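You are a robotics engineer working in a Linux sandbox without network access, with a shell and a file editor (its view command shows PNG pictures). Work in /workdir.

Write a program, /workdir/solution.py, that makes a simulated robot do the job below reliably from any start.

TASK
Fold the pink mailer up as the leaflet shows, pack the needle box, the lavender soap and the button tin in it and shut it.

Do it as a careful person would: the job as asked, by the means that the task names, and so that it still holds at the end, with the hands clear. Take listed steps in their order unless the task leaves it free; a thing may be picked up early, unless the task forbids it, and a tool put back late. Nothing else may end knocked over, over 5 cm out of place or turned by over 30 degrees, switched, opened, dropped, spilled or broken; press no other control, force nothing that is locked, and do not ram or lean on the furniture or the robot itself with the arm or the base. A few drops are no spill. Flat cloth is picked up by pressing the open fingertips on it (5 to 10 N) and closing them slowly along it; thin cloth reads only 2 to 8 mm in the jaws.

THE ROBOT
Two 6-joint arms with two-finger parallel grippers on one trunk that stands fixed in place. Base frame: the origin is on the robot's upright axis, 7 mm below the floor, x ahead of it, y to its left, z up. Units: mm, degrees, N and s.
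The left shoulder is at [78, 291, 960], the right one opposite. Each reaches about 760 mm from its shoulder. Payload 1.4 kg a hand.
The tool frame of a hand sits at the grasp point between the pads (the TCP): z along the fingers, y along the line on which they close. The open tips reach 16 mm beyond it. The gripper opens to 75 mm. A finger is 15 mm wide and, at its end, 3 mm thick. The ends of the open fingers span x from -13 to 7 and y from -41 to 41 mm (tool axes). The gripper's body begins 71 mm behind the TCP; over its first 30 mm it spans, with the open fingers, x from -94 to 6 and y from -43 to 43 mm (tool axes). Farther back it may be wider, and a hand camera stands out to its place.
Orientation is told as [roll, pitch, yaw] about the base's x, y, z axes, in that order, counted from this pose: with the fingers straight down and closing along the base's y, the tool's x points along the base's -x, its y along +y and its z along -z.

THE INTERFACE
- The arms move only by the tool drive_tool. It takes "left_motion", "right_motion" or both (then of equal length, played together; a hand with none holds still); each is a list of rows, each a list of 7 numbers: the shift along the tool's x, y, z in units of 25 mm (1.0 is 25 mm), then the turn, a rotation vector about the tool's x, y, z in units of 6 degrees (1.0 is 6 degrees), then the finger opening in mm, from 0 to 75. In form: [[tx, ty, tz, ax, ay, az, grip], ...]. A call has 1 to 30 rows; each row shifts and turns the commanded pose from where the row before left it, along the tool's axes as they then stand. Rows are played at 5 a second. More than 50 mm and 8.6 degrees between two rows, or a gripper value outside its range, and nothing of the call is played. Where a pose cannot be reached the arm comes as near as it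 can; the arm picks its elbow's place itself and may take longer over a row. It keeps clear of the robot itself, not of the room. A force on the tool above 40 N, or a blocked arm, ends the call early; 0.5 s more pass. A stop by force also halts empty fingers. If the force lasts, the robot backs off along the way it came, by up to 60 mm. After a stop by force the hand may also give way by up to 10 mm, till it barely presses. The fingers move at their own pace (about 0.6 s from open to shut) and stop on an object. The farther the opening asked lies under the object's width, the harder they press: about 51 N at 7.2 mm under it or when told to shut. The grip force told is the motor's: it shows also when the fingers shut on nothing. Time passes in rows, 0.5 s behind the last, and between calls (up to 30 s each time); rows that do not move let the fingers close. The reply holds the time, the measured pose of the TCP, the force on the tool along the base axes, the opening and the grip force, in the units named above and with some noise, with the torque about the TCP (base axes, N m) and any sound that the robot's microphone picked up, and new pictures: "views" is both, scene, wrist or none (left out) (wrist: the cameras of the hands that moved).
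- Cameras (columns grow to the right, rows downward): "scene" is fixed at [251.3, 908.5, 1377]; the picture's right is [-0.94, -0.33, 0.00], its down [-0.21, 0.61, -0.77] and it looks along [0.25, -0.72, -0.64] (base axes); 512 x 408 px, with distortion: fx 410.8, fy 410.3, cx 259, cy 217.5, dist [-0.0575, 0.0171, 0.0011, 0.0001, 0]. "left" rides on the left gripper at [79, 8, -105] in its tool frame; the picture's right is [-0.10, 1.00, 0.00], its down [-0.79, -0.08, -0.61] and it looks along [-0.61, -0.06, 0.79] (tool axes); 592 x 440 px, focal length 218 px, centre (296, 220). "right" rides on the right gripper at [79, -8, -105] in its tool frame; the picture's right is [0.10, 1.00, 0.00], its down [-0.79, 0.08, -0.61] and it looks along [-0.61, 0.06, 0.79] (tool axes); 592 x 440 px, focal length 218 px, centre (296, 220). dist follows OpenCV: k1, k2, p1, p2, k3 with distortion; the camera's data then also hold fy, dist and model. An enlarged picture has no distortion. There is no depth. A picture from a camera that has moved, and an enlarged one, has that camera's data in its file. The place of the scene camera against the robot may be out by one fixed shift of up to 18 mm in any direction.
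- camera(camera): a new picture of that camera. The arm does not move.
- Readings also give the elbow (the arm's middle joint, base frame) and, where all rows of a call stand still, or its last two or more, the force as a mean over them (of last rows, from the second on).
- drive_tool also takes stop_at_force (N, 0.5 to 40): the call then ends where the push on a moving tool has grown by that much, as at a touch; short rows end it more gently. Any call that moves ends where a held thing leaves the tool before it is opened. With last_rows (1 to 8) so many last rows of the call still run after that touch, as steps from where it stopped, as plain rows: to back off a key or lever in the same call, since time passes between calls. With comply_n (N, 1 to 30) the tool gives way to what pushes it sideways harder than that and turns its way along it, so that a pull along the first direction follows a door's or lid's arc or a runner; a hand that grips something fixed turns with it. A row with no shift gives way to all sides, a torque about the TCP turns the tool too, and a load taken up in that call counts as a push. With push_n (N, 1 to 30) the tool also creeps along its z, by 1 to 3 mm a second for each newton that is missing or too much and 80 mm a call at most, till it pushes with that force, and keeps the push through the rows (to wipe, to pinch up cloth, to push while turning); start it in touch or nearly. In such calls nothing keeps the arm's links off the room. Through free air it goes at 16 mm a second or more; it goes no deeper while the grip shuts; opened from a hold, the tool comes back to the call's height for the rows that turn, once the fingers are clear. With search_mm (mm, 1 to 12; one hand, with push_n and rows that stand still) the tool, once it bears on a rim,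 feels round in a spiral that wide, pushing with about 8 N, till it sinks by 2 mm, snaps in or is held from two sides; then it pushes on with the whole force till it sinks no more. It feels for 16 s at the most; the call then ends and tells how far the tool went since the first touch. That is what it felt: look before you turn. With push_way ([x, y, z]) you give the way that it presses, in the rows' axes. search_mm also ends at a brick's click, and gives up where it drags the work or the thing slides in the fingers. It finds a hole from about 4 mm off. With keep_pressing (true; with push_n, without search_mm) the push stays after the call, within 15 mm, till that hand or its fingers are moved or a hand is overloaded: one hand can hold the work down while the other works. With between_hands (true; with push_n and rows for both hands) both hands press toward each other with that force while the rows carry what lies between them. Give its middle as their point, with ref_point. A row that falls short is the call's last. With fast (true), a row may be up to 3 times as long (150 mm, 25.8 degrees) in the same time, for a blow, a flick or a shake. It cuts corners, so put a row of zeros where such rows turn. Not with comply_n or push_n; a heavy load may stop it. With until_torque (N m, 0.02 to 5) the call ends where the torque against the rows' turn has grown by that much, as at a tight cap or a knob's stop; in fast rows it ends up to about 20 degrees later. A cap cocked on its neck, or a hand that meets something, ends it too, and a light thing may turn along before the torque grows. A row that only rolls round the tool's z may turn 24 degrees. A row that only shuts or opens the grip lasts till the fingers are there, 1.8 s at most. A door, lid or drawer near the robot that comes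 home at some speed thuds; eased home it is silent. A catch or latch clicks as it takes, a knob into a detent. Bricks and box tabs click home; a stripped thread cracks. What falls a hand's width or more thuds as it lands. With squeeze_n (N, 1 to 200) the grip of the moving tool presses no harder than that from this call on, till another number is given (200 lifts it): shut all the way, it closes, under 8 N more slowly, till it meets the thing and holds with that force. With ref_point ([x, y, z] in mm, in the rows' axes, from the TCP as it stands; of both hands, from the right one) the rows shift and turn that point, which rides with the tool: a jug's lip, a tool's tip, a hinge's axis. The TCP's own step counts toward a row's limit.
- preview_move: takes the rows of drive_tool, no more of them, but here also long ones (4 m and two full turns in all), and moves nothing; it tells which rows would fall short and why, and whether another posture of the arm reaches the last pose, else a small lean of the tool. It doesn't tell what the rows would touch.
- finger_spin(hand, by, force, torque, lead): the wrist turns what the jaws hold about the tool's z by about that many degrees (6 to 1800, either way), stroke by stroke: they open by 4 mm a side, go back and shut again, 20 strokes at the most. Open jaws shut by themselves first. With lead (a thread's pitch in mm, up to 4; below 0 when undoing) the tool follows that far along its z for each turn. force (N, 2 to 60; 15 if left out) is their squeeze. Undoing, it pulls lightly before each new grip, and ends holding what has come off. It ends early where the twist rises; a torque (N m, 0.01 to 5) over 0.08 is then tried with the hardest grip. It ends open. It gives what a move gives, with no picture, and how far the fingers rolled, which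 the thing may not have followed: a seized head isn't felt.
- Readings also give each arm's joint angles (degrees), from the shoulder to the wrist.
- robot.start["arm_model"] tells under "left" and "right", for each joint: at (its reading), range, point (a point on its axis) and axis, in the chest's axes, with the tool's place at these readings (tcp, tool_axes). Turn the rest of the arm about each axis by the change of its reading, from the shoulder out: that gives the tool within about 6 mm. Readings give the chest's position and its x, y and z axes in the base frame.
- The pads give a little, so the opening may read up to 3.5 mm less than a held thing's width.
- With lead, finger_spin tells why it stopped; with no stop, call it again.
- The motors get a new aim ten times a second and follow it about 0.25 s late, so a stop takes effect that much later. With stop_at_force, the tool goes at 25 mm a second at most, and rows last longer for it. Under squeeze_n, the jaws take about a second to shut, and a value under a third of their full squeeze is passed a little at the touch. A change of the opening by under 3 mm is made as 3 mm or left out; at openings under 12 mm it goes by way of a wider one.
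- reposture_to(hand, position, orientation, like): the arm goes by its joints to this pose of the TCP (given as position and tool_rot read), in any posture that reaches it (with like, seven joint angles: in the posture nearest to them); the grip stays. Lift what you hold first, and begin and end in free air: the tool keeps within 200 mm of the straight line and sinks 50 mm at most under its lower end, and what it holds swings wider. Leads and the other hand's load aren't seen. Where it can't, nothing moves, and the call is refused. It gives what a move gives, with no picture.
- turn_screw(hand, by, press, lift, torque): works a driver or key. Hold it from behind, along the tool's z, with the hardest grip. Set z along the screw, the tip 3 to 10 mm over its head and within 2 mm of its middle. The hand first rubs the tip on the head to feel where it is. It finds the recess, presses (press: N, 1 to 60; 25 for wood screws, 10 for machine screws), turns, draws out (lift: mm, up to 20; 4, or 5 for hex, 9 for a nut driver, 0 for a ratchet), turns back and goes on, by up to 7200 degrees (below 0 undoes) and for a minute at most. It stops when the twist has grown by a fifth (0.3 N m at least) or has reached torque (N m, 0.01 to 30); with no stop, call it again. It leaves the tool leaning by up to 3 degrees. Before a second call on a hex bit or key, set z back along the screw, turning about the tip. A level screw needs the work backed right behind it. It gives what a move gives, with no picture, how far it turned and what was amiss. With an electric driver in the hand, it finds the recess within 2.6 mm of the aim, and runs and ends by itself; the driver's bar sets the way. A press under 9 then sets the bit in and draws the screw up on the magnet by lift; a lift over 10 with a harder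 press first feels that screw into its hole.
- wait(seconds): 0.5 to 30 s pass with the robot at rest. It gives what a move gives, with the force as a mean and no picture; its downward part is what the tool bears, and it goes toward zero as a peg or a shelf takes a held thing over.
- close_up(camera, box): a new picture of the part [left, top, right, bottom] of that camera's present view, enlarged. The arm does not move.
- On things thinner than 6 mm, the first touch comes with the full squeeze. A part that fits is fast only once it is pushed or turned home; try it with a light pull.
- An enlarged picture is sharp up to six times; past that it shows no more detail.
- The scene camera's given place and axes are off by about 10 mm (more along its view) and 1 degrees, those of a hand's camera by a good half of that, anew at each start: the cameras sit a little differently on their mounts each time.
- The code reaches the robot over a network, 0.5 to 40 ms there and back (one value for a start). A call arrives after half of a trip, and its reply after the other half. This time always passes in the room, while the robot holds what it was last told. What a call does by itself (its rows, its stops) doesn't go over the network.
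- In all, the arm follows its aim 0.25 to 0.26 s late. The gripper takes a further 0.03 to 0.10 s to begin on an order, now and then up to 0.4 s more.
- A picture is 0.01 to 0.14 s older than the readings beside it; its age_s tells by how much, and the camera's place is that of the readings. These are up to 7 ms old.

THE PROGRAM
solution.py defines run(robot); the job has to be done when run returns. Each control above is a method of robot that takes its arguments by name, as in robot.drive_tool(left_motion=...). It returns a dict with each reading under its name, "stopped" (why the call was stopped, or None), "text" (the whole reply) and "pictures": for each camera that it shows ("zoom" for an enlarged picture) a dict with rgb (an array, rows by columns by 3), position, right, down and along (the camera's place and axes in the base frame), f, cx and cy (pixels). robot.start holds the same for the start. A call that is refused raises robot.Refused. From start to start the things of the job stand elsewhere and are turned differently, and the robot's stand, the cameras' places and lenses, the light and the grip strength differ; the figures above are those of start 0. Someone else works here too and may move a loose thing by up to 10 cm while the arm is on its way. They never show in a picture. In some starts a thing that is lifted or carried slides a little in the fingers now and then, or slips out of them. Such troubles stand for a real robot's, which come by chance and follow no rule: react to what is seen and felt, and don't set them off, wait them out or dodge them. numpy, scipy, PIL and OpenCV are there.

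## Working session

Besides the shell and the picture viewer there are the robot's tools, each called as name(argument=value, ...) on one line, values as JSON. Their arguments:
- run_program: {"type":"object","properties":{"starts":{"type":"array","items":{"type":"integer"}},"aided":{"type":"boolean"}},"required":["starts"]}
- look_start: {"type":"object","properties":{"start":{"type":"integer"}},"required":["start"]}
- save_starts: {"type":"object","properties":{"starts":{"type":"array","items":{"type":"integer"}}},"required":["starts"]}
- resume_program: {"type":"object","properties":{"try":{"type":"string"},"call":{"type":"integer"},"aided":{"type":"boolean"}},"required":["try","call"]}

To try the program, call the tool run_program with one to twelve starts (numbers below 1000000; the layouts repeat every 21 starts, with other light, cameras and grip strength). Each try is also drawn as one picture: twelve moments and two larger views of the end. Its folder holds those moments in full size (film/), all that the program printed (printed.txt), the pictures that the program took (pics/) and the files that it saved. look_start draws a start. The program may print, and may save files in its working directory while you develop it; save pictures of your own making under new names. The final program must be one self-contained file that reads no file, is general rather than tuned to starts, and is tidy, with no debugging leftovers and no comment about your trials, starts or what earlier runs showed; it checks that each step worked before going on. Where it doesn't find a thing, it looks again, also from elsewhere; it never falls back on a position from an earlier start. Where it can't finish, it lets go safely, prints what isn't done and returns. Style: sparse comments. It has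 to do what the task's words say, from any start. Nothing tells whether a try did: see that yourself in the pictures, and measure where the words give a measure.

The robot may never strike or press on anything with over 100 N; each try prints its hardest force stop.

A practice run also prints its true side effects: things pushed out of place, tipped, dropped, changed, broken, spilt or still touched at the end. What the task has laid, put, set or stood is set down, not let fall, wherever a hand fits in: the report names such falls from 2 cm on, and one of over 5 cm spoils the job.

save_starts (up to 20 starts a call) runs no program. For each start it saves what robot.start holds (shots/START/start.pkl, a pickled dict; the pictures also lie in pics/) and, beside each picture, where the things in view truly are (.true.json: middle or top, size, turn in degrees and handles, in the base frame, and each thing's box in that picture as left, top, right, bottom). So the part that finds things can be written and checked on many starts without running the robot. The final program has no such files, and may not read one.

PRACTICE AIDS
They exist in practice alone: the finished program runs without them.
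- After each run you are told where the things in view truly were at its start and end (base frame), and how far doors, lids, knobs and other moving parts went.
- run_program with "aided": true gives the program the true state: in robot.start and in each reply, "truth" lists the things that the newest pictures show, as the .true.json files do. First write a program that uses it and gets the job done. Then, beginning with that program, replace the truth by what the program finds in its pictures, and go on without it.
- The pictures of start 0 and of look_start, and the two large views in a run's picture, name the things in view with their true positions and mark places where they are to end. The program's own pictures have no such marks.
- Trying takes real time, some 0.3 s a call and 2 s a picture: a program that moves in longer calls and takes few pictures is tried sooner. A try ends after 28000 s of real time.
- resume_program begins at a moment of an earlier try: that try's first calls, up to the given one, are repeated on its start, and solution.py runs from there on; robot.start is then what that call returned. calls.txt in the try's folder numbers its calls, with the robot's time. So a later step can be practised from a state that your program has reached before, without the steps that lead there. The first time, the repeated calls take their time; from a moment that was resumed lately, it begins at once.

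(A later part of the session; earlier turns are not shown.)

```bash
cd /workdir && cat src/45_plan.py src/55_strokes.py
```

```text
# ---------------------------------------------------------------- keeping clear

def hand_balls():
    """Balls that fill the shut hand: place from the fingertips, radius, finger (-1, 0, 1) and room wanted."""
    balls = []
    for finger in (-1, 1):
        for back, radius, across in ((3, 1.5, [0]), (6, 1.7, [-1]), (9, 2, [-2]), (13, 2.4, [-11, -4, 3]),
                                     (18, 2.8, [-18, -7, 3]), (25, 3.5, [-26, -12, 2]), (34, 5, [-34, -17, 1]),
                                     (45, 7, [-42, -22, -1]), (58, 10, [-58, -32, -4]), (73, 12, [-79, -42, -5])):
            balls += [(x, finger * radius, -back, radius, finger, min(back * 0.2 - 0.5, 10)) for x in across]
    balls += [(x, y, -92, 14, 0, 10) for x in (-80, -55, -30, -5) for y in (-29, 0, 29)]
    balls += [(-42, 0, -back, 32, 0, 12) for back in (125, 155)]
    balls += [(x, 0, -128, 10, 0, 10) for x in (10, 30, 50)] + [(84, 0, -131, 23, 0, 10)]
    return np.array(balls, float)


def all_attitudes():
    leans = [turn(heading(around) * tilt) for tilt in range(0, 101, 10)
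             for around in np.linspace(0, 360, max(4 * round(6.4 * sin(tilt) + 0.45), 1), endpoint=False)]
    return (np.array(leans)[:, None] @ DOWN @ spin(Z, np.arange(0, 360, 15))).reshape(-1, 3, 3)


def pinching(normal, play=(0,)):
    """Attitudes that close along a way, give or take some degrees of twist."""
    first = np.roll(attitude(normal, Z + 0.001 * X), -1, 1)
    both = np.array([first, first @ spin(Z, 180)])
    return (both[:, None, None] @ spin(Y, np.arange(0, 360, 5))[:, None] @ spin(Z, vec(*play))).reshape(-1, 3, 3)


HAND, PALM_EDGE = hand_balls(), vec(8, 0, -87)
BALL_RADIUS = np.r_[HAND[:, 3], 34, 40, 54, 52, 50, 48, 47, 47, 42, 42, 42, 50]
BALL_ROOM = np.r_[HAND[:, 5], [14] * 12]
BULKY, COARSE = BALL_RADIUS > 6, (BALL_RADIUS > 11) | (BALL_RADIUS < 1.6)
ATTITUDES = all_attitudes()
PLATE = vec(60, 0, 873), vec(125, 425, 22)


def balls(side, q, grip):
    tip, axes, joints = chain(side, q)
    hand = tip[..., None, :] + (HAND[:, :3] + np.outer(HAND[:, 4], Y) * grip / 2) @ np.swapaxes(axes, -1, -2)
    (shoulder, _), (elbow, across), (cuff, _), (wrist, motor) = joints[1:5]
    crook = elbow + 0.06 * (cuff - elbow) + 0.22 * np.cross(cuff - elbow, across)
    links = [wrist, wrist + 64 * motor, *np.linspace(crook, cuff, 6), *np.linspace(shoulder, elbow, 5)[1:]]
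    return np.concatenate([hand, np.stack(links, -2)], -2)


def leaning(side, q, push):
    """The posture to command for a push: the robot keeps that one, too, clear of itself."""
    return q + np.degrees(torques(side, q, push) / STIFFNESS) * (1 + GEAR_LOSS)


def sweep(arm, path):
    """The arm's balls along a path, as it goes and as it is commanded."""
    postures = []
    for point in (point for point in path if 'alone' not in point):
        for q in point['q'], leaning(arm.side, point['q'], point.get('push', 0 * Z)):
            if not postures or span(np.array(postures), q).min() > 4:
                postures.append(q)
    return list(balls(arm.side, np.array(postures), 20))


def box_distance(points, middle, half, axes=np.eye(3)):
    return np.linalg.norm(np.maximum(abs((points - middle) @ axes) - half, 0), axis=-1)


def jostling(points, others):
    """By how many mm an arm's balls are too near to the robot's plate or to the other arm's."""
    points, radius = points[..., COARSE, :], BALL_RADIUS[COARSE]
    gaps = box_distance(points, *PLATE) + 6
    for other in others:
        apart = distance.cdist(other[COARSE], points.reshape(-1, 3)) - radius[:, None]
        gaps = np.minimum(gaps, apart.min(0).reshape(gaps.shape))
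    return (20 + radius - gaps).max(-1) * 1.5


class Planner:
    """Finds postures and paths that keep the hands clear of the mailer, the table's things and each other."""

    def __init__(self, rig, table):
        self.rig, self.table = rig, table
        self.boxes = []
        self.chance = np.random.default_rng(0)

    def body(self, arm):
        return [balls(arm.side, solve(arm.side, *pose)[0], arm.grip) for pose in (arm.aim, arm.command)]

    def crowding(self, arm, q, grip, shapes, others, touch=(), least=0):
        """By how many mm each posture lacks the room it wants."""
        points = balls(arm.side, q, grip)
        gaps = points[..., 2] - self.table + 2
        for shape in shapes:
            gaps = np.minimum(gaps, shape.distance(points, touch))
            if touch:
                gaps[..., BULKY] = np.minimum(gaps[..., BULKY], shape.distance(points[..., BULKY, :]) + 8)
        for box in self.boxes:
            gaps = np.minimum(gaps, box_distance(points, *box))
        gaps[..., 0] -= arm.load
        return np.maximum((np.maximum(BALL_ROOM, least) + BALL_RADIUS - gaps).max(-1), jostling(points, others))

    def hindrance(self, arm, q, grip, point, others):
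        """The cost of some postures at a stroke's point, from the room they lack and from how far they yield."""
        shapes = [] if 'hug' in point else [point['shape'], *point.get('later', ())]
        lack = self.crowding(arm, q + arm.offsets, grip, shapes, others, point.get('touch', ()))
        cost = np.zeros(len(q))
        fair = lack < 14
        if 'push' in point and fair.any():
            command = leaning(arm.side, q[fair], point['push'])
            lack[fair] = np.maximum(lack[fair], jostling(balls(arm.side, command, grip), others))
            over = np.maximum(np.maximum(JOINT_LOW - command, command - JOINT_HIGH) + 2, 0).sum(1)
            cost[fair] = (span(command, q[fair]) / 8) ** 2 + over ** 2
        return cost + np.maximum(lack, 0) ** 2 / 2

    def stroke(self, arm, points, others=(), limit=90):
        """Choose the hand's attitude at each point of a stroke; returns its cost and its waypoints.

        A point names at (a place, or a function of the attitudes) and the mailer's shape by then. It may
        name the attitudes allowed (options), a cost of them (wish) and the panels that the fingers may touch.
        """
        layers, grip = [], 0
        for point in points:
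            grip = point.get('grip', grip)
            axes = point.get('options', point['shape'].axes @ ATTITUDES)
            cost = point.get('wish', lambda _: 0)(axes) + np.zeros(len(axes))
            axes, cost = axes[cost < 25], cost[cost < 25]
            at = point['at'](axes) if callable(point['at']) else np.tile(point['at'], (len(axes), 1))
            q, slack = arm.joints_for(at, axes)
            cost += 3 / np.maximum(slack - 2, 0.1) + (q[:, 4] / 75) ** 8
            at, axes, q, cost = (values[slack > 3.5] for values in (at, axes, q, cost))
            before = np.zeros(len(q), int)
            if layers:
                _, last_axes, last_q, last_cost, _ = layers[-1]
                last_axes = point.get('turned', np.eye(3)) @ last_axes
                change = 12 * point.get('steady', 1) * (3 - axes.reshape(-1, 9) @ last_axes.reshape(-1, 9).T)
                change += last_cost + 99 * (abs(q[:, 5:] - last_q[:, 5]) > 70)
                before, cost = change.argmin(1), cost + change.min(1)
            order, enough = np.argsort(cost), limit
            for first in range(0, len(order), 100):
                batch = order[first:first + 100]
                if cost[batch[0]] < enough:
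                    cost[batch] += self.hindrance(arm, q[batch], grip, point, () if 'alone' in point else others)
                    enough = min(enough, cost[batch].min() + (0.01 if point is points[-1] else 20))
            if not (cost < enough).any():
                return np.inf, None
            layers.append([values[cost < enough] for values in (at, axes, q + arm.offsets, cost, before)])
        path, index = [], layers[-1][3].argmin()
        for point, (at, axes, q, _, before) in zip(points[::-1], layers[::-1]):
            path.insert(0, dict(point, at=at[index], axes=axes[index], q=q[index]))
            index = before[index]
        return layers[-1][3].min(), path

    def route(self, arm, goal, mailer, grip=None):
        """Waypoints through free air from the arm's aim to a posture."""
        ends, others = np.array([solve(arm.side, *arm.aim)[0], goal]), self.body(self.rig.other(arm))
        grip = arm.grip if grip is None else grip
        tight = self.crowding(arm, ends, grip, [mailer], others, least=10)

        def free(a, b):
            q = np.linspace(a, b, int(span(a, b).max() / 1.6) + 2)
            allowed = np.maximum((tight + 1 - span(q[..., None, :], ends) / 2).max(-1), -3)
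            return (self.crowding(arm, q, grip, [mailer], others, least=10) <= allowed).all(0)

        stops, trail = [ends[0]], self.connect(arm.side, ends, free)
        while trail:
            reached = max(i for i, stop in enumerate(trail) if i == 0 or free(stops[-1], stop))
            stops, trail = stops + [trail[reached]], trail[reached + 1:]
        postures = np.vstack([np.linspace(a, b, int(span(a, b) / 6.5) + 2)[1:] for a, b in zip(stops, stops[1:])])
        tips, tools, _ = chain(arm.side, postures)
        return [dict(at=at, axes=axes, step=np.clip(at[2] - self.table, 6, 22 if arm.load else 45), push=0 * Z,
                     grip=grip) for at, axes in zip(tips, tools)]

    def connect(self, side, ends, free):
        """Grow a tree of free moves from each end till they meet; returns the postures after the first."""
        trees = [[[end]] for end in ends]
        for growth in range(60):
            tips = [np.array([branch[-1] for branch in tree]) for tree in trees]
            gaps = span(tips[0][:, None], tips[1])
            lengths = gaps + span(tips[0], ends[0])[:, None] + span(tips[1], ends[1])
            order = np.argsort(lengths if growth < 2 else gaps * self.chance.uniform(0.4, 1, gaps.shape), axis=None)
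            for first in range(0, min(len(order), 60 if growth < 2 else 6), 6):
                near, far = np.unravel_index(order[first:first + 6], gaps.shape)
                for i in np.nonzero(free(tips[0][near], tips[1][far]))[0]:
                    return trees[0][near[i]][1:] + trees[1][far[i]][::-1]
            for tree, nodes in zip(trees, tips):
                parents, grown = self.sprouts(nodes, ends) if growth else sidesteps(side, nodes[0])
                tree += [tree[parents[i]] + [grown[i]] for i in np.nonzero(free(nodes[parents], grown))[0][:10]]
        raise Trouble('a hand finds no free way')

    def sprouts(self, nodes, ends):
        lures = ends.mean(0) + [0, -15, 0, 0, 0, 0] + self.chance.normal(0, [25, 20, 25, 35, 35, 45], (25, 6))
        lures = np.clip(lures, np.maximum(JOINT_LOW + 6, [-180, -180, 35, -180, -180, -180]), JOINT_HIGH - 6)
        parents = span(lures[:, None], nodes).argmin(1)
        share = self.chance.uniform(4, 22, 25) / span(lures, nodes[parents])
        return parents, nodes[parents] + (lures - nodes[parents]) * np.minimum(share, 1)[:, None]


def sidesteps(side, q):
    """A posture, and those with the hand drawn back, raised or shifted from it without being turned."""
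    tip, axes, _ = chain(side, q)
    shifts = [0 * Z, -50 * axes[:, 2], -100 * axes[:, 2], 45 * Z, 100 * Z,
              *[90 * heading(angle) + 20 * Z for angle in range(90, 271, 45)]]
    postures, slack = solve(side, tip + np.array(shifts), np.tile(axes, (len(shifts), 1, 1)))
    postures = postures[slack >= min(slack[0], 5)]
    return np.zeros(len(postures), int), postures


def span(a, b):
    """The length of a move between two postures, in weighted degrees."""
    return np.linalg.norm((a - b) * [1.3, 1.2, 1.1, 0.9, 0.9, 0.9], axis=-1)


# ---------------------------------------------------------------- strokes

def thickness(tools, ways, length=13):
    """How far the end of the shut fingers stands out one way, for each attitude."""
    end = HAND[HAND[:, 2] >= -length]
    return (np.einsum('...ij,...i->...j', tools, ways) @ end[:, :3].T + end[:, 3]).max(-1, keepdims=True)


def beyond(values, limit, scale):
    return (np.maximum(values - limit, 0) / scale) ** 2


def rim(shape, edge):
    """A point on a panel's edge, the way out of the panel there and the way in which the panel folds."""
    panel, point, outward = edge
    place, axes = shape.on(panel, *point)
    return place, axes @ unit(vec(*outward, 0)), axes[:, 2]


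def behind(shape, edge, force=0, gap=0, reach=13, **more):
    """A stroke's point with the fingertips behind a panel, bearing on its edge or just inside of it."""
    place, outward, normal = rim(shape, edge)

    def slope(tools):
        return np.maximum(np.degrees(np.arctan2(-tools[..., 2] @ normal, -tools[..., 2] @ outward)), 0)

    def at(tools):
        angle = slope(tools)[..., None]
        face, back = cos(angle) * normal - sin(angle) * outward, cos(angle) * outward + sin(angle) * normal
        tip = place - back * reach - face * (thickness(tools, face, reach) + CARD / 2 + gap)
        sunk = np.maximum(shape.table + 1 + thickness(tools, -Z) - tip[..., 2:], 0)
        return tip + back * sunk / np.maximum(back[..., 2:], 0.3)

    point = dict(at=at, wish=lambda tools: beyond(slope(tools), 45, 10), shape=shape, step=10)
    if not gap:
        point.update(push=force * normal, touch=[edge[0], PANELS[edge[0]][0]])
    return dict(point, **more)


def shoving(shapes, edge, force, **more):
    """A stroke that pushes a panel on through some shapes."""
    return [behind(shapes[0], edge, gap=12, **more)] + [
        behind(shape, edge, force * min(i, 1), **more) for i, shape in enumerate(shapes)]


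def poking(shapes, panel, spot, force):
    """A stroke that pushes a panel on through some shapes with the very fingertips."""
    def point(shape, gap, push):
        place, axes = shape.on(panel, *spot)
        way = axes[:, 2] * np.sign(force)
        return dict(at=lambda tools: place - way * (thickness(tools, way) + CARD / 2 + gap), shape=shape,
                    push=push * way, step=10)

    return [point(shapes[0], 14, 0)] + [point(shape, 1, abs(force) * min(i, 1)) for i, shape in enumerate(shapes)]


def prying(shapes, edge, force):
    """A stroke that presses the fingers' flat side against the edge of a flat panel and so lifts it."""
    level = rim(shapes[0], edge)[1]
    options = np.array([attitude(-Z, np.cross(Z, level * side)) @ spin(Y, lean)
                        for side in (-1, 1) for lean in range(-30, 31, 5)])

    def point(shape, out, up, **more):
        place, outward, _ = rim(shape, edge)
        return dict(at=lambda tools: place + 3 * level + out * outward + (up + 7 * abs(tools[..., 2:, 0])) * Z,
                    shape=shape, options=options, wish=lambda tools: (tools[..., 2, 0] / 0.25) ** 2,
                    steady=100, step=12, **more)

    lifting = [point(shape, 0, -1, push=-force * rim(shape, edge)[1], touch=[edge[0]]) for shape in shapes[1:]]
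    return [point(shapes[0], 14, 22), point(shapes[0], 8, -CARD / 2), *lifting, point(shapes[-1], 15, 0, push=0 * Z)]


def straddling(shape, side, outside, gap, inside, lean):
    """A stroke's point with one fingertip on a side's inner wall and one by its outer wall, some way from the top."""
    v = lean - 13
    near = shape.on(('outer', side), side * (171.4 - outside), v, -CARD / 2 - gap)[0]
    far, axes = shape.on(('inner', side), side * (178.2 + inside), v, -CARD / 2)
    return dict(at=(near + far) / 2, grip=min(np.linalg.norm(far - near), 75), options=pinching(far - near),
                touch=[(name, side) for name in ('outer', 'top', 'inner', 'front ear', 'back ear')],
                wish=lambda tools: ((tools[..., 2] @ shape.way(0, 1) - sin(lean)) / 0.2) ** 2,
                shape=shape, push=2.5 * axes[:, 2], step=8, rows=2)


def palming(shape, side, force):
    """A stroke's point with the fingers astride a rolled side and the edge of the gripper's body on its ridge."""
    options = np.array([attitude(shape.way(0, sin(lean), -cos(lean)), shape.way(0, -1)) for lean in (38, 42)])
    return dict(at=lambda tools: shape.at(side * 95, -34, HEIGHT + 3) - tools @ PALM_EDGE, options=options,
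                shape=shape, touch=[(name, side) for name in ('outer', 'top', 'inner', 'front ear', 'back ear')],
                hug=True, grip=0, push=-force * Z, step=6, rows=4)


def leading(shapes, edge, opening=40, away=45, steady=900, ease=25, first=None):
    """A stroke that pinches a panel some way inside its edge and leads it through some shapes.

    If the mailer has another shape at first, the closing fingers take the panel from there.
    """
    def point(shape, back=0, actual=None, **more):
        _, outward, normal = rim(shape, edge)
        place = rim(actual or shape, edge)[0]
        return dict(at=lambda tools: place - back * tools[..., 2], shape=actual or shape, options=pinching(normal),
                    wish=lambda tools: (angle_to(tools[..., 2], -outward) / ease) ** 2,
                    steady=steady, touch=[edge[0]], step=15, **more)

    frames = [shape.on(edge[0], 0, 0)[1] for shape in shapes]
    led = [point(shape, turned=frame @ last.T) for shape, frame, last in zip(shapes[1:], frames[1:], frames)]
    return [point(shapes[0], away, first, grip=opening), point(shapes[0], 0, first), point(shapes[0], grip=0, rows=7),
            *led, point(shapes[-1], grip=opening, rows=4), point(shapes[-1], away)]


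def carrying(shape, thing, yaw, foot, last_yaw, tilt=0 * Z):
    """A stroke that takes a thing by its sides, across a yaw, and sets it down turned and perhaps on an edge."""
    def point(place, across, up, grip, **more):
        return dict(at=place, options=pinching(across), shape=shape, grip=grip, steady=900, step=14,
                    wish=lambda tools: (angle_to(tools @ vec(sin(15), 0, cos(15)), -up) / 18) ** 2,
                    touch=['floor', 'front', 'back'], **more)

    _, width, height = thing.size
    across, change = heading(yaw + 90), turn(tilt) @ turn(Z * (last_yaw - yaw))
    foot, up = foot + width / 2 * sin(np.linalg.norm(tilt)) * Z, change @ Z
    return [*[point(thing.top + (lift - height) * Z, across, Z, width + 20) for lift in (60, 6)],
            point(foot + 105 * up, change @ across, up, width, turned=change),
            point(foot + 6 * up, change @ across, up, width + 7)]


def forking(shape, side):
    """A stroke in which one finger sweeps a wing round onto the lid, and the other then meets it from behind."""
    corner, axes = shape.on('lid', side * 87, 192)
    outward, normal = side * axes[:, 0], axes[:, 2]

    def point(out, ahead, grip, angle, **more):
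        return dict(at=corner + out * outward + (ahead - grip / 2) * normal, grip=grip, options=pinching(normal),
                    shape=shape.folded({('wing', side): angle}), touch=[('wing', side), 'lid'], steady=60, step=10,
                    wish=lambda tools: (angle_to(tools[..., 2], -outward) / 30) ** 2, **more)

    return [point(62, 36, 52, 55), point(20, 39, 52, 70), point(-12, 42, 52, 112),
            point(-34, 28, 38, 142), point(-38, 3, 0, 175, rows=12), point(-38, 30, 40, 140), point(36, 44, 54, 95)]


def tucking(shape, lid, tuck, gap=0, **more):
    """A stroke's point with one fingertip on the tuck flap and the other behind the lid."""
    shape, across = shape.folded({'lid': lid, 'tuck': tuck}), shape.way(0, cos(lid / 3), sin(lid / 3))
    near, (corner, axes) = shape.on('tuck', 0, 281, -CARD / 2 - gap)[0], shape.on('lid', 0, 239.4, -CARD / 2)
    grip = min((corner - near) @ axes[:, 2] / (across @ axes[:, 2]) + max(116 - tuck, 0) / 3, 75)
    return dict(at=near + across * grip / 2, grip=grip, options=pinching(across), shape=shape, step=8, steady=6,
                touch=['lid', 'tuck'], wish=lambda tools: (angle_to(tools[..., 2], -Z) / 30) ** 2, **more)


def pins(shape, spots, force=14, **more):
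    """Holds that press the shut fingertips on some spots of the flat card."""
    def upright(tools):
        return (angle_to(tools[..., 2], -Z) / 22) ** 2 + (tools[..., 2, 1] / 0.3) ** 2

    return [dict(at=shape.at(*spot, CARD / 2), push=-force * Z, shape=shape, wish=upright, **more) for spot in spots]



def clasps(shape, wall, side, force=14):
    """A hold that takes an ear and stands it on the floor, which also keeps its wall upright."""
    ear, v = (wall + ' ear', side), 1 if wall == 'back' else -1
    upright, edge = shape.folded({wall: 93, ear: 90}), (ear, (side * 131, v * 102), (0, v))
    return [dict(leading([upright], edge, ease=40)[1], at=rim(upright, edge)[0], first=rim(shape, edge)[0],
                 grip=24, push=-force * Z)]


def wall_grips(shape, sides, force=18):
    """Holds that take a finished side by its ridge and press it down."""
    edges = [(('outer', s), (s * 152, v, 3.4), (s, 0)) for v in (-15, -28) for s in sides]
    return [dict(leading([shape], edge, ease=40)[1], at=rim(shape, edge)[0], first=rim(shape, edge)[0], grip=30,
                 push=-force * Z, touch=[name for name in NAMES if name[1:] == edge[0][1:] and name[0] != 'wing'])
            for edge in edges]
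```

```bash
cd /workdir && cat src/60_work.py src/70_job.py
```

```text
# ---------------------------------------------------------------- working with both hands

class Hands:
    """Strokes by one hand while the other holds the mailer down."""

    def __init__(self, rig, mailer):
        self.rig, self.mailer = rig, mailer
        self.planner = Planner(rig, mailer.table)
        self.holder, self.opening = None, 0

    def travel(self, arm, q, grip=None):
        self.rig.confirm(arm)
        return self.planner.route(arm, q, self.mailer, grip)

    def park(self, arm):
        if arm is self.holder:
            self.let_go()
        if span(solve(arm.side, *arm.aim)[0], PARKED[arm.side]) > 8:
            self.rig.move(arm, *self.travel(arm, PARKED[arm.side]))

    def let_go(self):
        if self.holder:
            arm, self.holder = self.holder, None
            tip, axes = arm.aim
            self.rig.move(arm, dict(push=0 * Z, grip=self.opening, rows=2),
                          dict(at=tip + 10 * Z - (12 + 1.5 * self.opening) * axes[:, 2]))

    def best_hold(self, arm, holds, shapes, others, limit):
        best = np.inf, None
        for rank, hold in enumerate(holds):
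            cost, path = self.planner.stroke(arm, [{'later': shapes, **hold}], others, min(limit, best[0]) - rank)
            if path:
                best = cost + rank, path
        return best

    def share(self, strokes, holds):
        """Choose one of some strokes, the hand for it and one of some holds for the other hand."""
        stroke, best = self.planner.stroke, (90,)
        alone = [(*stroke(arm, points), number, arm) for number, points in enumerate(strokes) for arm in self.rig.arms]
        for least, path, number, arm in sorted(alone, key=lambda plan: plan[0]):
            points, other = strokes[number], self.rig.other(arm)
            shapes = [point['shape'] for point in points if 'alone' not in point][::-2]
            if other is self.holder and min(np.linalg.norm(hold['at'] - other.aim[0]) for hold in holds) < 25:
                q = solve(other.side, *other.aim)[0][None]
                now, later = (max(self.planner.crowding(other, q, 0, each, [])[0], 0)
                              for each in ([points[0]['shape']], shapes))
                more = max(later ** 2 - now ** 2, 0) / 2 - 5
                if least + more < best[0]:
                    cost, beside = stroke(arm, points, self.planner.body(other), best[0] - more)
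                    best = (cost + more, number, arm, beside, None) if beside else best
            if least + 3 < best[0]:
                more, hold = self.best_hold(other, holds, shapes, sweep(arm, path), best[0] - least)
                best = (least + more, number, arm, path, hold) if hold else best
            if least + 15 < best[0]:
                tips = [np.tile(point['at'], (len(BALL_RADIUS), 1)) for point in path[::-2] if 'alone' not in point]
                more, hold = self.best_hold(other, holds, shapes, tips, best[0] - least)
                if hold:
                    cost, beside = stroke(arm, points, sweep(other, hold), best[0] - more)
                    best = (cost + more, number, arm, beside, hold) if beside else best
        print('   plan', [round(p[0]) if p[1] else '-' for p in alone], round(best[0]), best[1:] and (best[1], best[2].side, bool(best[4])))  # DEBUG
        if len(best) == 1:
            raise Trouble('the hands do not reach')
        return best[1:]

    def prepare(self, strokes, holds):
        """Set the holding hand down for one of some strokes; returns its number, the free hand and its path."""
        number, arm, path, hold = self.share(strokes, holds)
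        if hold:
            self.let_go()
            other = self.rig.other(arm)
            if jostling(np.array(sweep(other, hold)), self.planner.body(arm)).max() > -10:
                self.park(arm)
            self.take_hold(other, hold[0])
        return number, arm, path

    def take_hold(self, arm, point):
        self.opening, near = point.get('grip', 0), point.get('first', point['at'] + 18 * Z)
        above = solve(arm.side, near - 1.5 * self.opening * point['axes'][:, 2], point['axes'])[0]
        pinch = [dict(at=near, step=12), dict(grip=0, rows=7)] if self.opening else []
        self.rig.move(arm, *self.travel(arm, above, self.opening), *pinch, dict(at=point['at'], step=5),
                      dict(push=point['push'], rows=3), squeeze_n=15)
        self.holder = arm

    def change_hold(self, holds):
        arm = self.holder
        hold = self.best_hold(arm, holds, (), self.planner.body(self.rig.other(arm)), 90)[1]
        if not hold:
            raise Trouble('the hands do not reach')
        self.let_go()
        self.take_hold(arm, hold[0])

    def approach(self, arm, point):
        self.rig.move(arm, *self.travel(arm, point['q'], point.get('grip', 0)), point)
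        self.rig.settle(arm, 2.5, 2)

    def guide(self, arm, path, most=2.0, **options):
        """Go along a path point by point, with as much of each push as the card turns out to take."""
        share = 1
        for point in path:
            push = point.get('push', 0 * Z)
            self.rig.move(arm, dict(point, push=share * push), **options)
            if push.any():
                share = np.clip(0.4 * share + 0.6 * arm.pressing(unit(push)) / np.linalg.norm(push), 0.3, most)
            self.note(arm, f'g{share:.2f}')

    def choose(self, strokes):
        """Choose one of some strokes and the hand for it, and get the other hand out of the way."""
        self.let_go()
        _, path, arm = min(((*self.planner.stroke(arm, points), arm) for points in strokes for arm in self.rig.arms),
                           key=lambda plan: plan[0])
        print('   plan []', round(min(_, 90)), (0, arm.side))  # DEBUG
        if not path:
            raise Trouble('the hands do not reach')
        if jostling(np.array(sweep(arm, path)), self.planner.body(self.rig.other(arm))).max() > -10:
            self.park(self.rig.other(arm))
        return arm, path


# ---------------------------------------------------------------- the job

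FLOOR_SPOTS = [(0, 0), (45, 0), (-45, 0), (0, -35), (70, -35), (-70, -35)]


def angles(start, end, step=18):
    return np.linspace(start, end, int(abs(end - start) / step) + 2)


def lid_edges():
    return [(('wing', s), (s * 100, 229.4), (s * 0.34, 0.94)) for s in (-1, 1)]


class Job(Hands):
    def pry(self, strokes, spots):
        _, arm, path = self.prepare(strokes, pins(self.mailer, spots, 26))
        self.approach(arm, path[0])
        self.rig.move(arm, path[1], dict(push=-3 * Z, rows=2))
        inward = unit(path[2]['push'] * [1, 1, 0])
        touching = vec(*(path[1]['at'] + 8 * inward)[:2], arm.tip[2])
        self.rig.move(arm, dict(at=touching, step=3), dict(push=path[2]['push'] + inward - 3 * Z, rows=3))
        self.rig.move(arm, *path[2:-1], dict(rows=5))
        self.note(arm, 'top')
        self.rig.move(arm, path[-1])

    def shove(self, strokes, holds, release=4):
        """Fold a crease as far as a stroke goes, dwell there and ease back by some of its points."""
        _, arm, path = self.prepare(strokes, holds)
        self.approach(arm, path[0])
        self.guide(arm, path[1:] + [dict(path[-1], rows=14)])
        self.rig.move(arm, *[dict(point, push=0 * Z, step=20) for point in path[::-1][:release + 1]])

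    def start_lid(self):
        shapes = [self.mailer.folded({'lid': angle}) for angle in (0, 1, 16, 32, 48)]
        self.pry([prying(shapes, ('tuck', (u, 307.5), (0, 1)), 8.5) for u in (-40, 40)], FLOOR_SPOTS)

    def start_front(self):
        shapes = [self.mailer] + [self.mailer.rolled(angle).folded({'back': 8}) for angle in angles(0, 55)]
        self.shove([shoving(shapes, edge, 1, step=20, reach=34) for edge in lid_edges()],
                   pins(self.mailer, [(u, -108) for u in (30, -30, 70, -70)]), 9)

    def fold_front(self):
        shapes = [self.mailer.folded({'front': angle}) for angle in angles(self.mailer['front'], 158)]
        self.shove([shoving(shapes[:-3], ('front', (u, -129.3), (0, -1)), 4) + poking(shapes[-4:], 'front', (u, -114), 4)[2:]
                    for u in (-28, 28)], pins(self.mailer, [(u, 26) for u in (0, 30, -30)], 27))

    def raise_back(self):
        shapes = [self.mailer.folded({'back': angle, 'front': 70}) for angle in angles(self.mailer['back'], 92)]
        self.shove([shoving(shapes, edge, 1.6, step=20, reach=34) for edge in lid_edges()],
                   pins(shapes[-2], [(u, -18) for u in (0, 50, -50)], 18, later=()))

    def fold_back(self, slant=68):
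        """Take the lid by a wing and press the back wall right down with it, which also bends the lid aside."""
        backs = [*np.linspace(self.mailer['back'], 156, 7), 156, 125, 95]
        slants = np.interp(range(10), [0, 1, 6], [self.mailer['back'] + self.mailer['lid'], slant + 8, slant])
        shapes = [self.mailer.folded(dict(back=back, lid=slant - back, front=62)) for back, slant in zip(backs, slants)]
        strokes = [leading(shapes, (('wing', s), (s * 108, 203), (s * 0.6, 0.8))) for s in (-1, 1)]
        for points in strokes:
            for point, shape, force in zip(points[2:], shapes, (0, 3, 4, 5, 6, 7, 8, 8, 0, 0)):
                point['push'] = force * shape.on('back', 0, 0)[1][:, 2]
            points[9]['rows'] = 14
        _, arm, path = self.prepare(strokes, pins(shapes[0], [(u, -28) for u in (0, 45, -45)], 27))
        self.approach(arm, path[0])
        self.guide(arm, path[1:10], squeeze_n=40)
        self.rig.move(arm, *path[10:])

    def fold_ear(self, wall, side):
        ear, v = (wall + ' ear', side), 1 if wall == 'back' else -1
        folds = [(angle, 86) for angle in angles(max(self.mailer[ear], 18), 146, 25)] + [(146, 86), (120, 88), (92, 93)]
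        shapes = [self.mailer.folded(dict(zip((ear, wall), fold))) for fold in folds]
        edge = ear, (side * 133, v * 102), (side * 0.6, v)
        points = leading(shapes, edge, 28, 32, steady=6, ease=50, first=self.mailer)
        points[-5]['rows'] = 12
        _, arm, path = self.prepare([points], pins(self.mailer, [(-side * u, 0) for u in (40, 65, 15, 130)], 20))
        self.approach(arm, path[0])
        self.guide(arm, path[1:], squeeze_n=8)

    def start_side(self, side):
        shapes = [self.mailer.folded({('top', side): angle}) for angle in (0, 2, 18, 36, 54, 72)]
        self.pry([prying(shapes, (('inner', side), (side * 251, 0), (side, 0)), 9)], [(side * u, -15) for u in (0, 50, -50)])

    def raise_side(self, side):
        creases = [(name, side) for name in ('outer', 'top', 'inner')]
        now = vec(*[self.mailer[crease] for crease in creases])
        shapes = [self.mailer.folded(dict(zip(creases, values)))
                  for values in np.linspace(now, np.maximum(now, (86, 12, 58)), 6)]
        self.shove([shoving(shapes, (creases[2], (side * 251, -8), (side, 0)), 1.2, reach=34)],
                   pins(self.mailer, [(-side * u, -5) for u in (50, 25)], 18), 3)

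    def roll_side(self, side):
        creases = [(name, side) for name in ('outer', 'top', 'inner')]

        def shape(values):
            return self.mailer.folded(dict(zip(creases, values)))

        points = [straddling(shape(values), side, *more) for values, *more in (
            ((62, 12, 56), 12, 20, 41, 28), ((76, 12, 66), 18, 12, 43, 32), ((87, 12, 76), 20, 0, 45, 36),
            ((87, 12, 112), 20, 0, 45, 38), ((87, 14, 130), 36, 0, 50, 38), ((87, 20, 130), 50, 0, 56, 38))]
        now, then = (each.on(creases[2], side * 218, 0, -gap)[0] for each, gap in ((self.mailer, 20), (points[0]['shape'], 0)))
        first = dict(points[0], at=points[0]['at'] + now - then, shape=self.mailer, push=0 * Z, touch=[])
        points = [first, *points, palming(shape((90, 60, 120)), side, 20)]
        second = self.mailer['outer', -side] > 75
        holds = pins(self.mailer, [(-side * u, -5) for u in (50, 65)], 18) if second else clasps(self.mailer, 'front', -side)
        _, arm, path = self.prepare([points], holds)
        self.approach(arm, path[0])
        self.rig.move(arm, *path[1:5], squeeze_n=10)
        self.note(arm, '.hook')
        if not second:
            self.mailer = path[4]['shape'].folded({'front': 86, 'back': self.mailer['back']})
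            self.change_hold(clasps(self.mailer, 'back', -side))
            self.note(self.holder, '.back')
        clicks = self.rig.clicks
        self.rig.move(arm, *path[5:-1], dict(path[-1], push=-11 * Z), squeeze_n=6)
        if not second:
            self.rig.move(self.holder, dict(push=0 * Z, rows=3))
        self.note(arm, '.palm')
        for grip in (0, 13, 0, 16, 0, 13):
            if self.rig.clicks < clicks + 2:
                self.rig.move(arm, dict(push=-24 * Z, spot=PALM_EDGE, grip=grip, rows=3), dict(rows=4), squeeze_n=30)
                self.note(arm, f'.g{grip}')
        self.rig.move(arm, dict(grip=24, rows=8))
        self.note(arm, '.open')
        self.rig.move(arm, dict(push=0 * Z, rows=3), dict(at=arm.aim[0] + 80 * Z, spot=0 * Z, step=15))

    def pack(self, thing):
        mailer = self.mailer
        foot, tilt = mailer.at(*thing.slot, CARD / 2), mailer.way(0, -thing.slot[0] / 3)
        arm, path = self.choose([carrying(mailer, thing, yaw, foot, mailer.yaw + flip + 90 * (not thing.round), tilt)
                                 for yaw in (range(0, 180, 30) if thing.round else [thing.yaw]) for flip in (0, 180)])
        over, grasp, above, down = path
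        self.approach(arm, over)
        self.rig.move(arm, grasp)
        self.rig.settle(arm)
        self.rig.move(arm, dict(grip=0, rows=7), dict(over, grip=0), squeeze_n=20)
        self.note(arm, '.held')
        arm.load = thing.size[0] / 2 + 8
        self.approach(arm, dict(above, grip=0))
        arm.load = 0
        self.note(arm, '.above')
        self.rig.move(arm, dict(down, at=0.75 * down['at'] + 0.25 * above['at'], grip=0))
        self.rig.settle(arm)
        self.rig.move(arm, dict(down, grip=0, step=6), dict(rows=2), dict(down, rows=4))
        self.note(arm, '.down')
        self.rig.move(arm, dict(at=above['at'], step=14))
        self.note(arm, '.out')

    def start_wing(self, side):
        wing = 'wing', side
        shapes = [self.mailer.folded({wing: angle}) for angle in (*angles(self.mailer[wing], 98, 25), 98, 70)]
        points = leading(shapes, (wing, (side * 134, 197), (side, 0.4)), 36, steady=100, ease=45)
        _, arm, path = self.prepare([points], wall_grips(self.mailer, [-side]))
        self.approach(arm, path[0])
        self.guide(arm, path[1:], squeeze_n=30)

    def fold_wing(self, side):
        _, arm, path = self.prepare([forking(self.mailer, side)], wall_grips(self.mailer, [-side]))
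        self.approach(arm, path[0])
        self.guide(arm, path[1:], squeeze_n=15)

    def raise_lid(self):
        wings = {('wing', s): 97 for s in (-1, 1)}
        shapes = [self.mailer.folded({'lid': angle, **wings}) for angle in angles(self.mailer['lid'], 10)]
        arm, path = self.choose([leading(shapes, (('wing', s), (s * 140, 192), (s, 0)), 26, steady=6, ease=40,
                                         first=self.mailer) for s in (-1, 1)])
        for point in path[3:]:
            point['push'] = -5 * Z * ('grip' not in point and point is not path[-1])
        self.approach(arm, path[0])
        self.guide(arm, path[1:], 1.3, squeeze_n=12)

    def fold_tuck(self):
        shapes = [self.mailer.folded({'tuck': angle}) for angle in (0, 25, 50, 75, 100, 115, 115, 85)]
        strokes = [leading(shapes, ('tuck', (s * 64, 286), (s, 0.5)), ease=40) for s in (-1, 1)]
        _, arm, path = self.prepare(strokes, wall_grips(self.mailer, (-1, 1)))
        self.approach(arm, path[0])
        self.guide(arm, path[1:], squeeze_n=50)

    def tuck_in(self):
        lid, tuck = self.mailer['lid'], self.mailer['tuck']
        folds = [(max(lid, least), angle) for least, angle in ((4, 92), (10, 116), (26, 120), (42, 120), (54, 120), (66, 116))]
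        arm, path = self.choose([[tucking(self.mailer, lid, tuck, 25), tucking(self.mailer, lid, tuck),
                                  *[tucking(self.mailer, *fold, push=-4 * Z) for fold in folds]]])
        self.approach(arm, path[0])
        self.guide(arm, path[1:], squeeze_n=15)
        self.rig.move(arm, dict(grip=75, push=0 * Z, rows=4), dict(at=arm.aim[0] + 60 * Z))

    def press_lid(self):
        shapes = [self.mailer.folded({'lid': angle, 'tuck': 180 - angle}) for angle in angles(self.mailer['lid'], 90)]
        arm, path = self.choose([[dict(point, wish=pins(point['shape'], [(0, 0)])[0]['wish'], steady=100)
                                  for point in poking(shapes, 'lid', (0, 220), 6)]])
        self.approach(arm, path[0])
        self.guide(arm, path[1:] + [dict(push=-10 * Z, rows=8)])
        self.rig.move(arm, dict(push=0 * Z, rows=3), path[0])

    def tow(self, *pose):
        shapes = [self.mailer.moved(*each) for each in np.linspace(self.mailer.pose, pose, 5)]
        arm, path = self.choose([leading(shapes, ('front', (u, -105), (0, -1)), 30) for u in (-30, 30)])
        self.approach(arm, path[0])
        self.rig.move(arm, *path[1:-2], dict(rows=2), *path[-2:], squeeze_n=20)
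```

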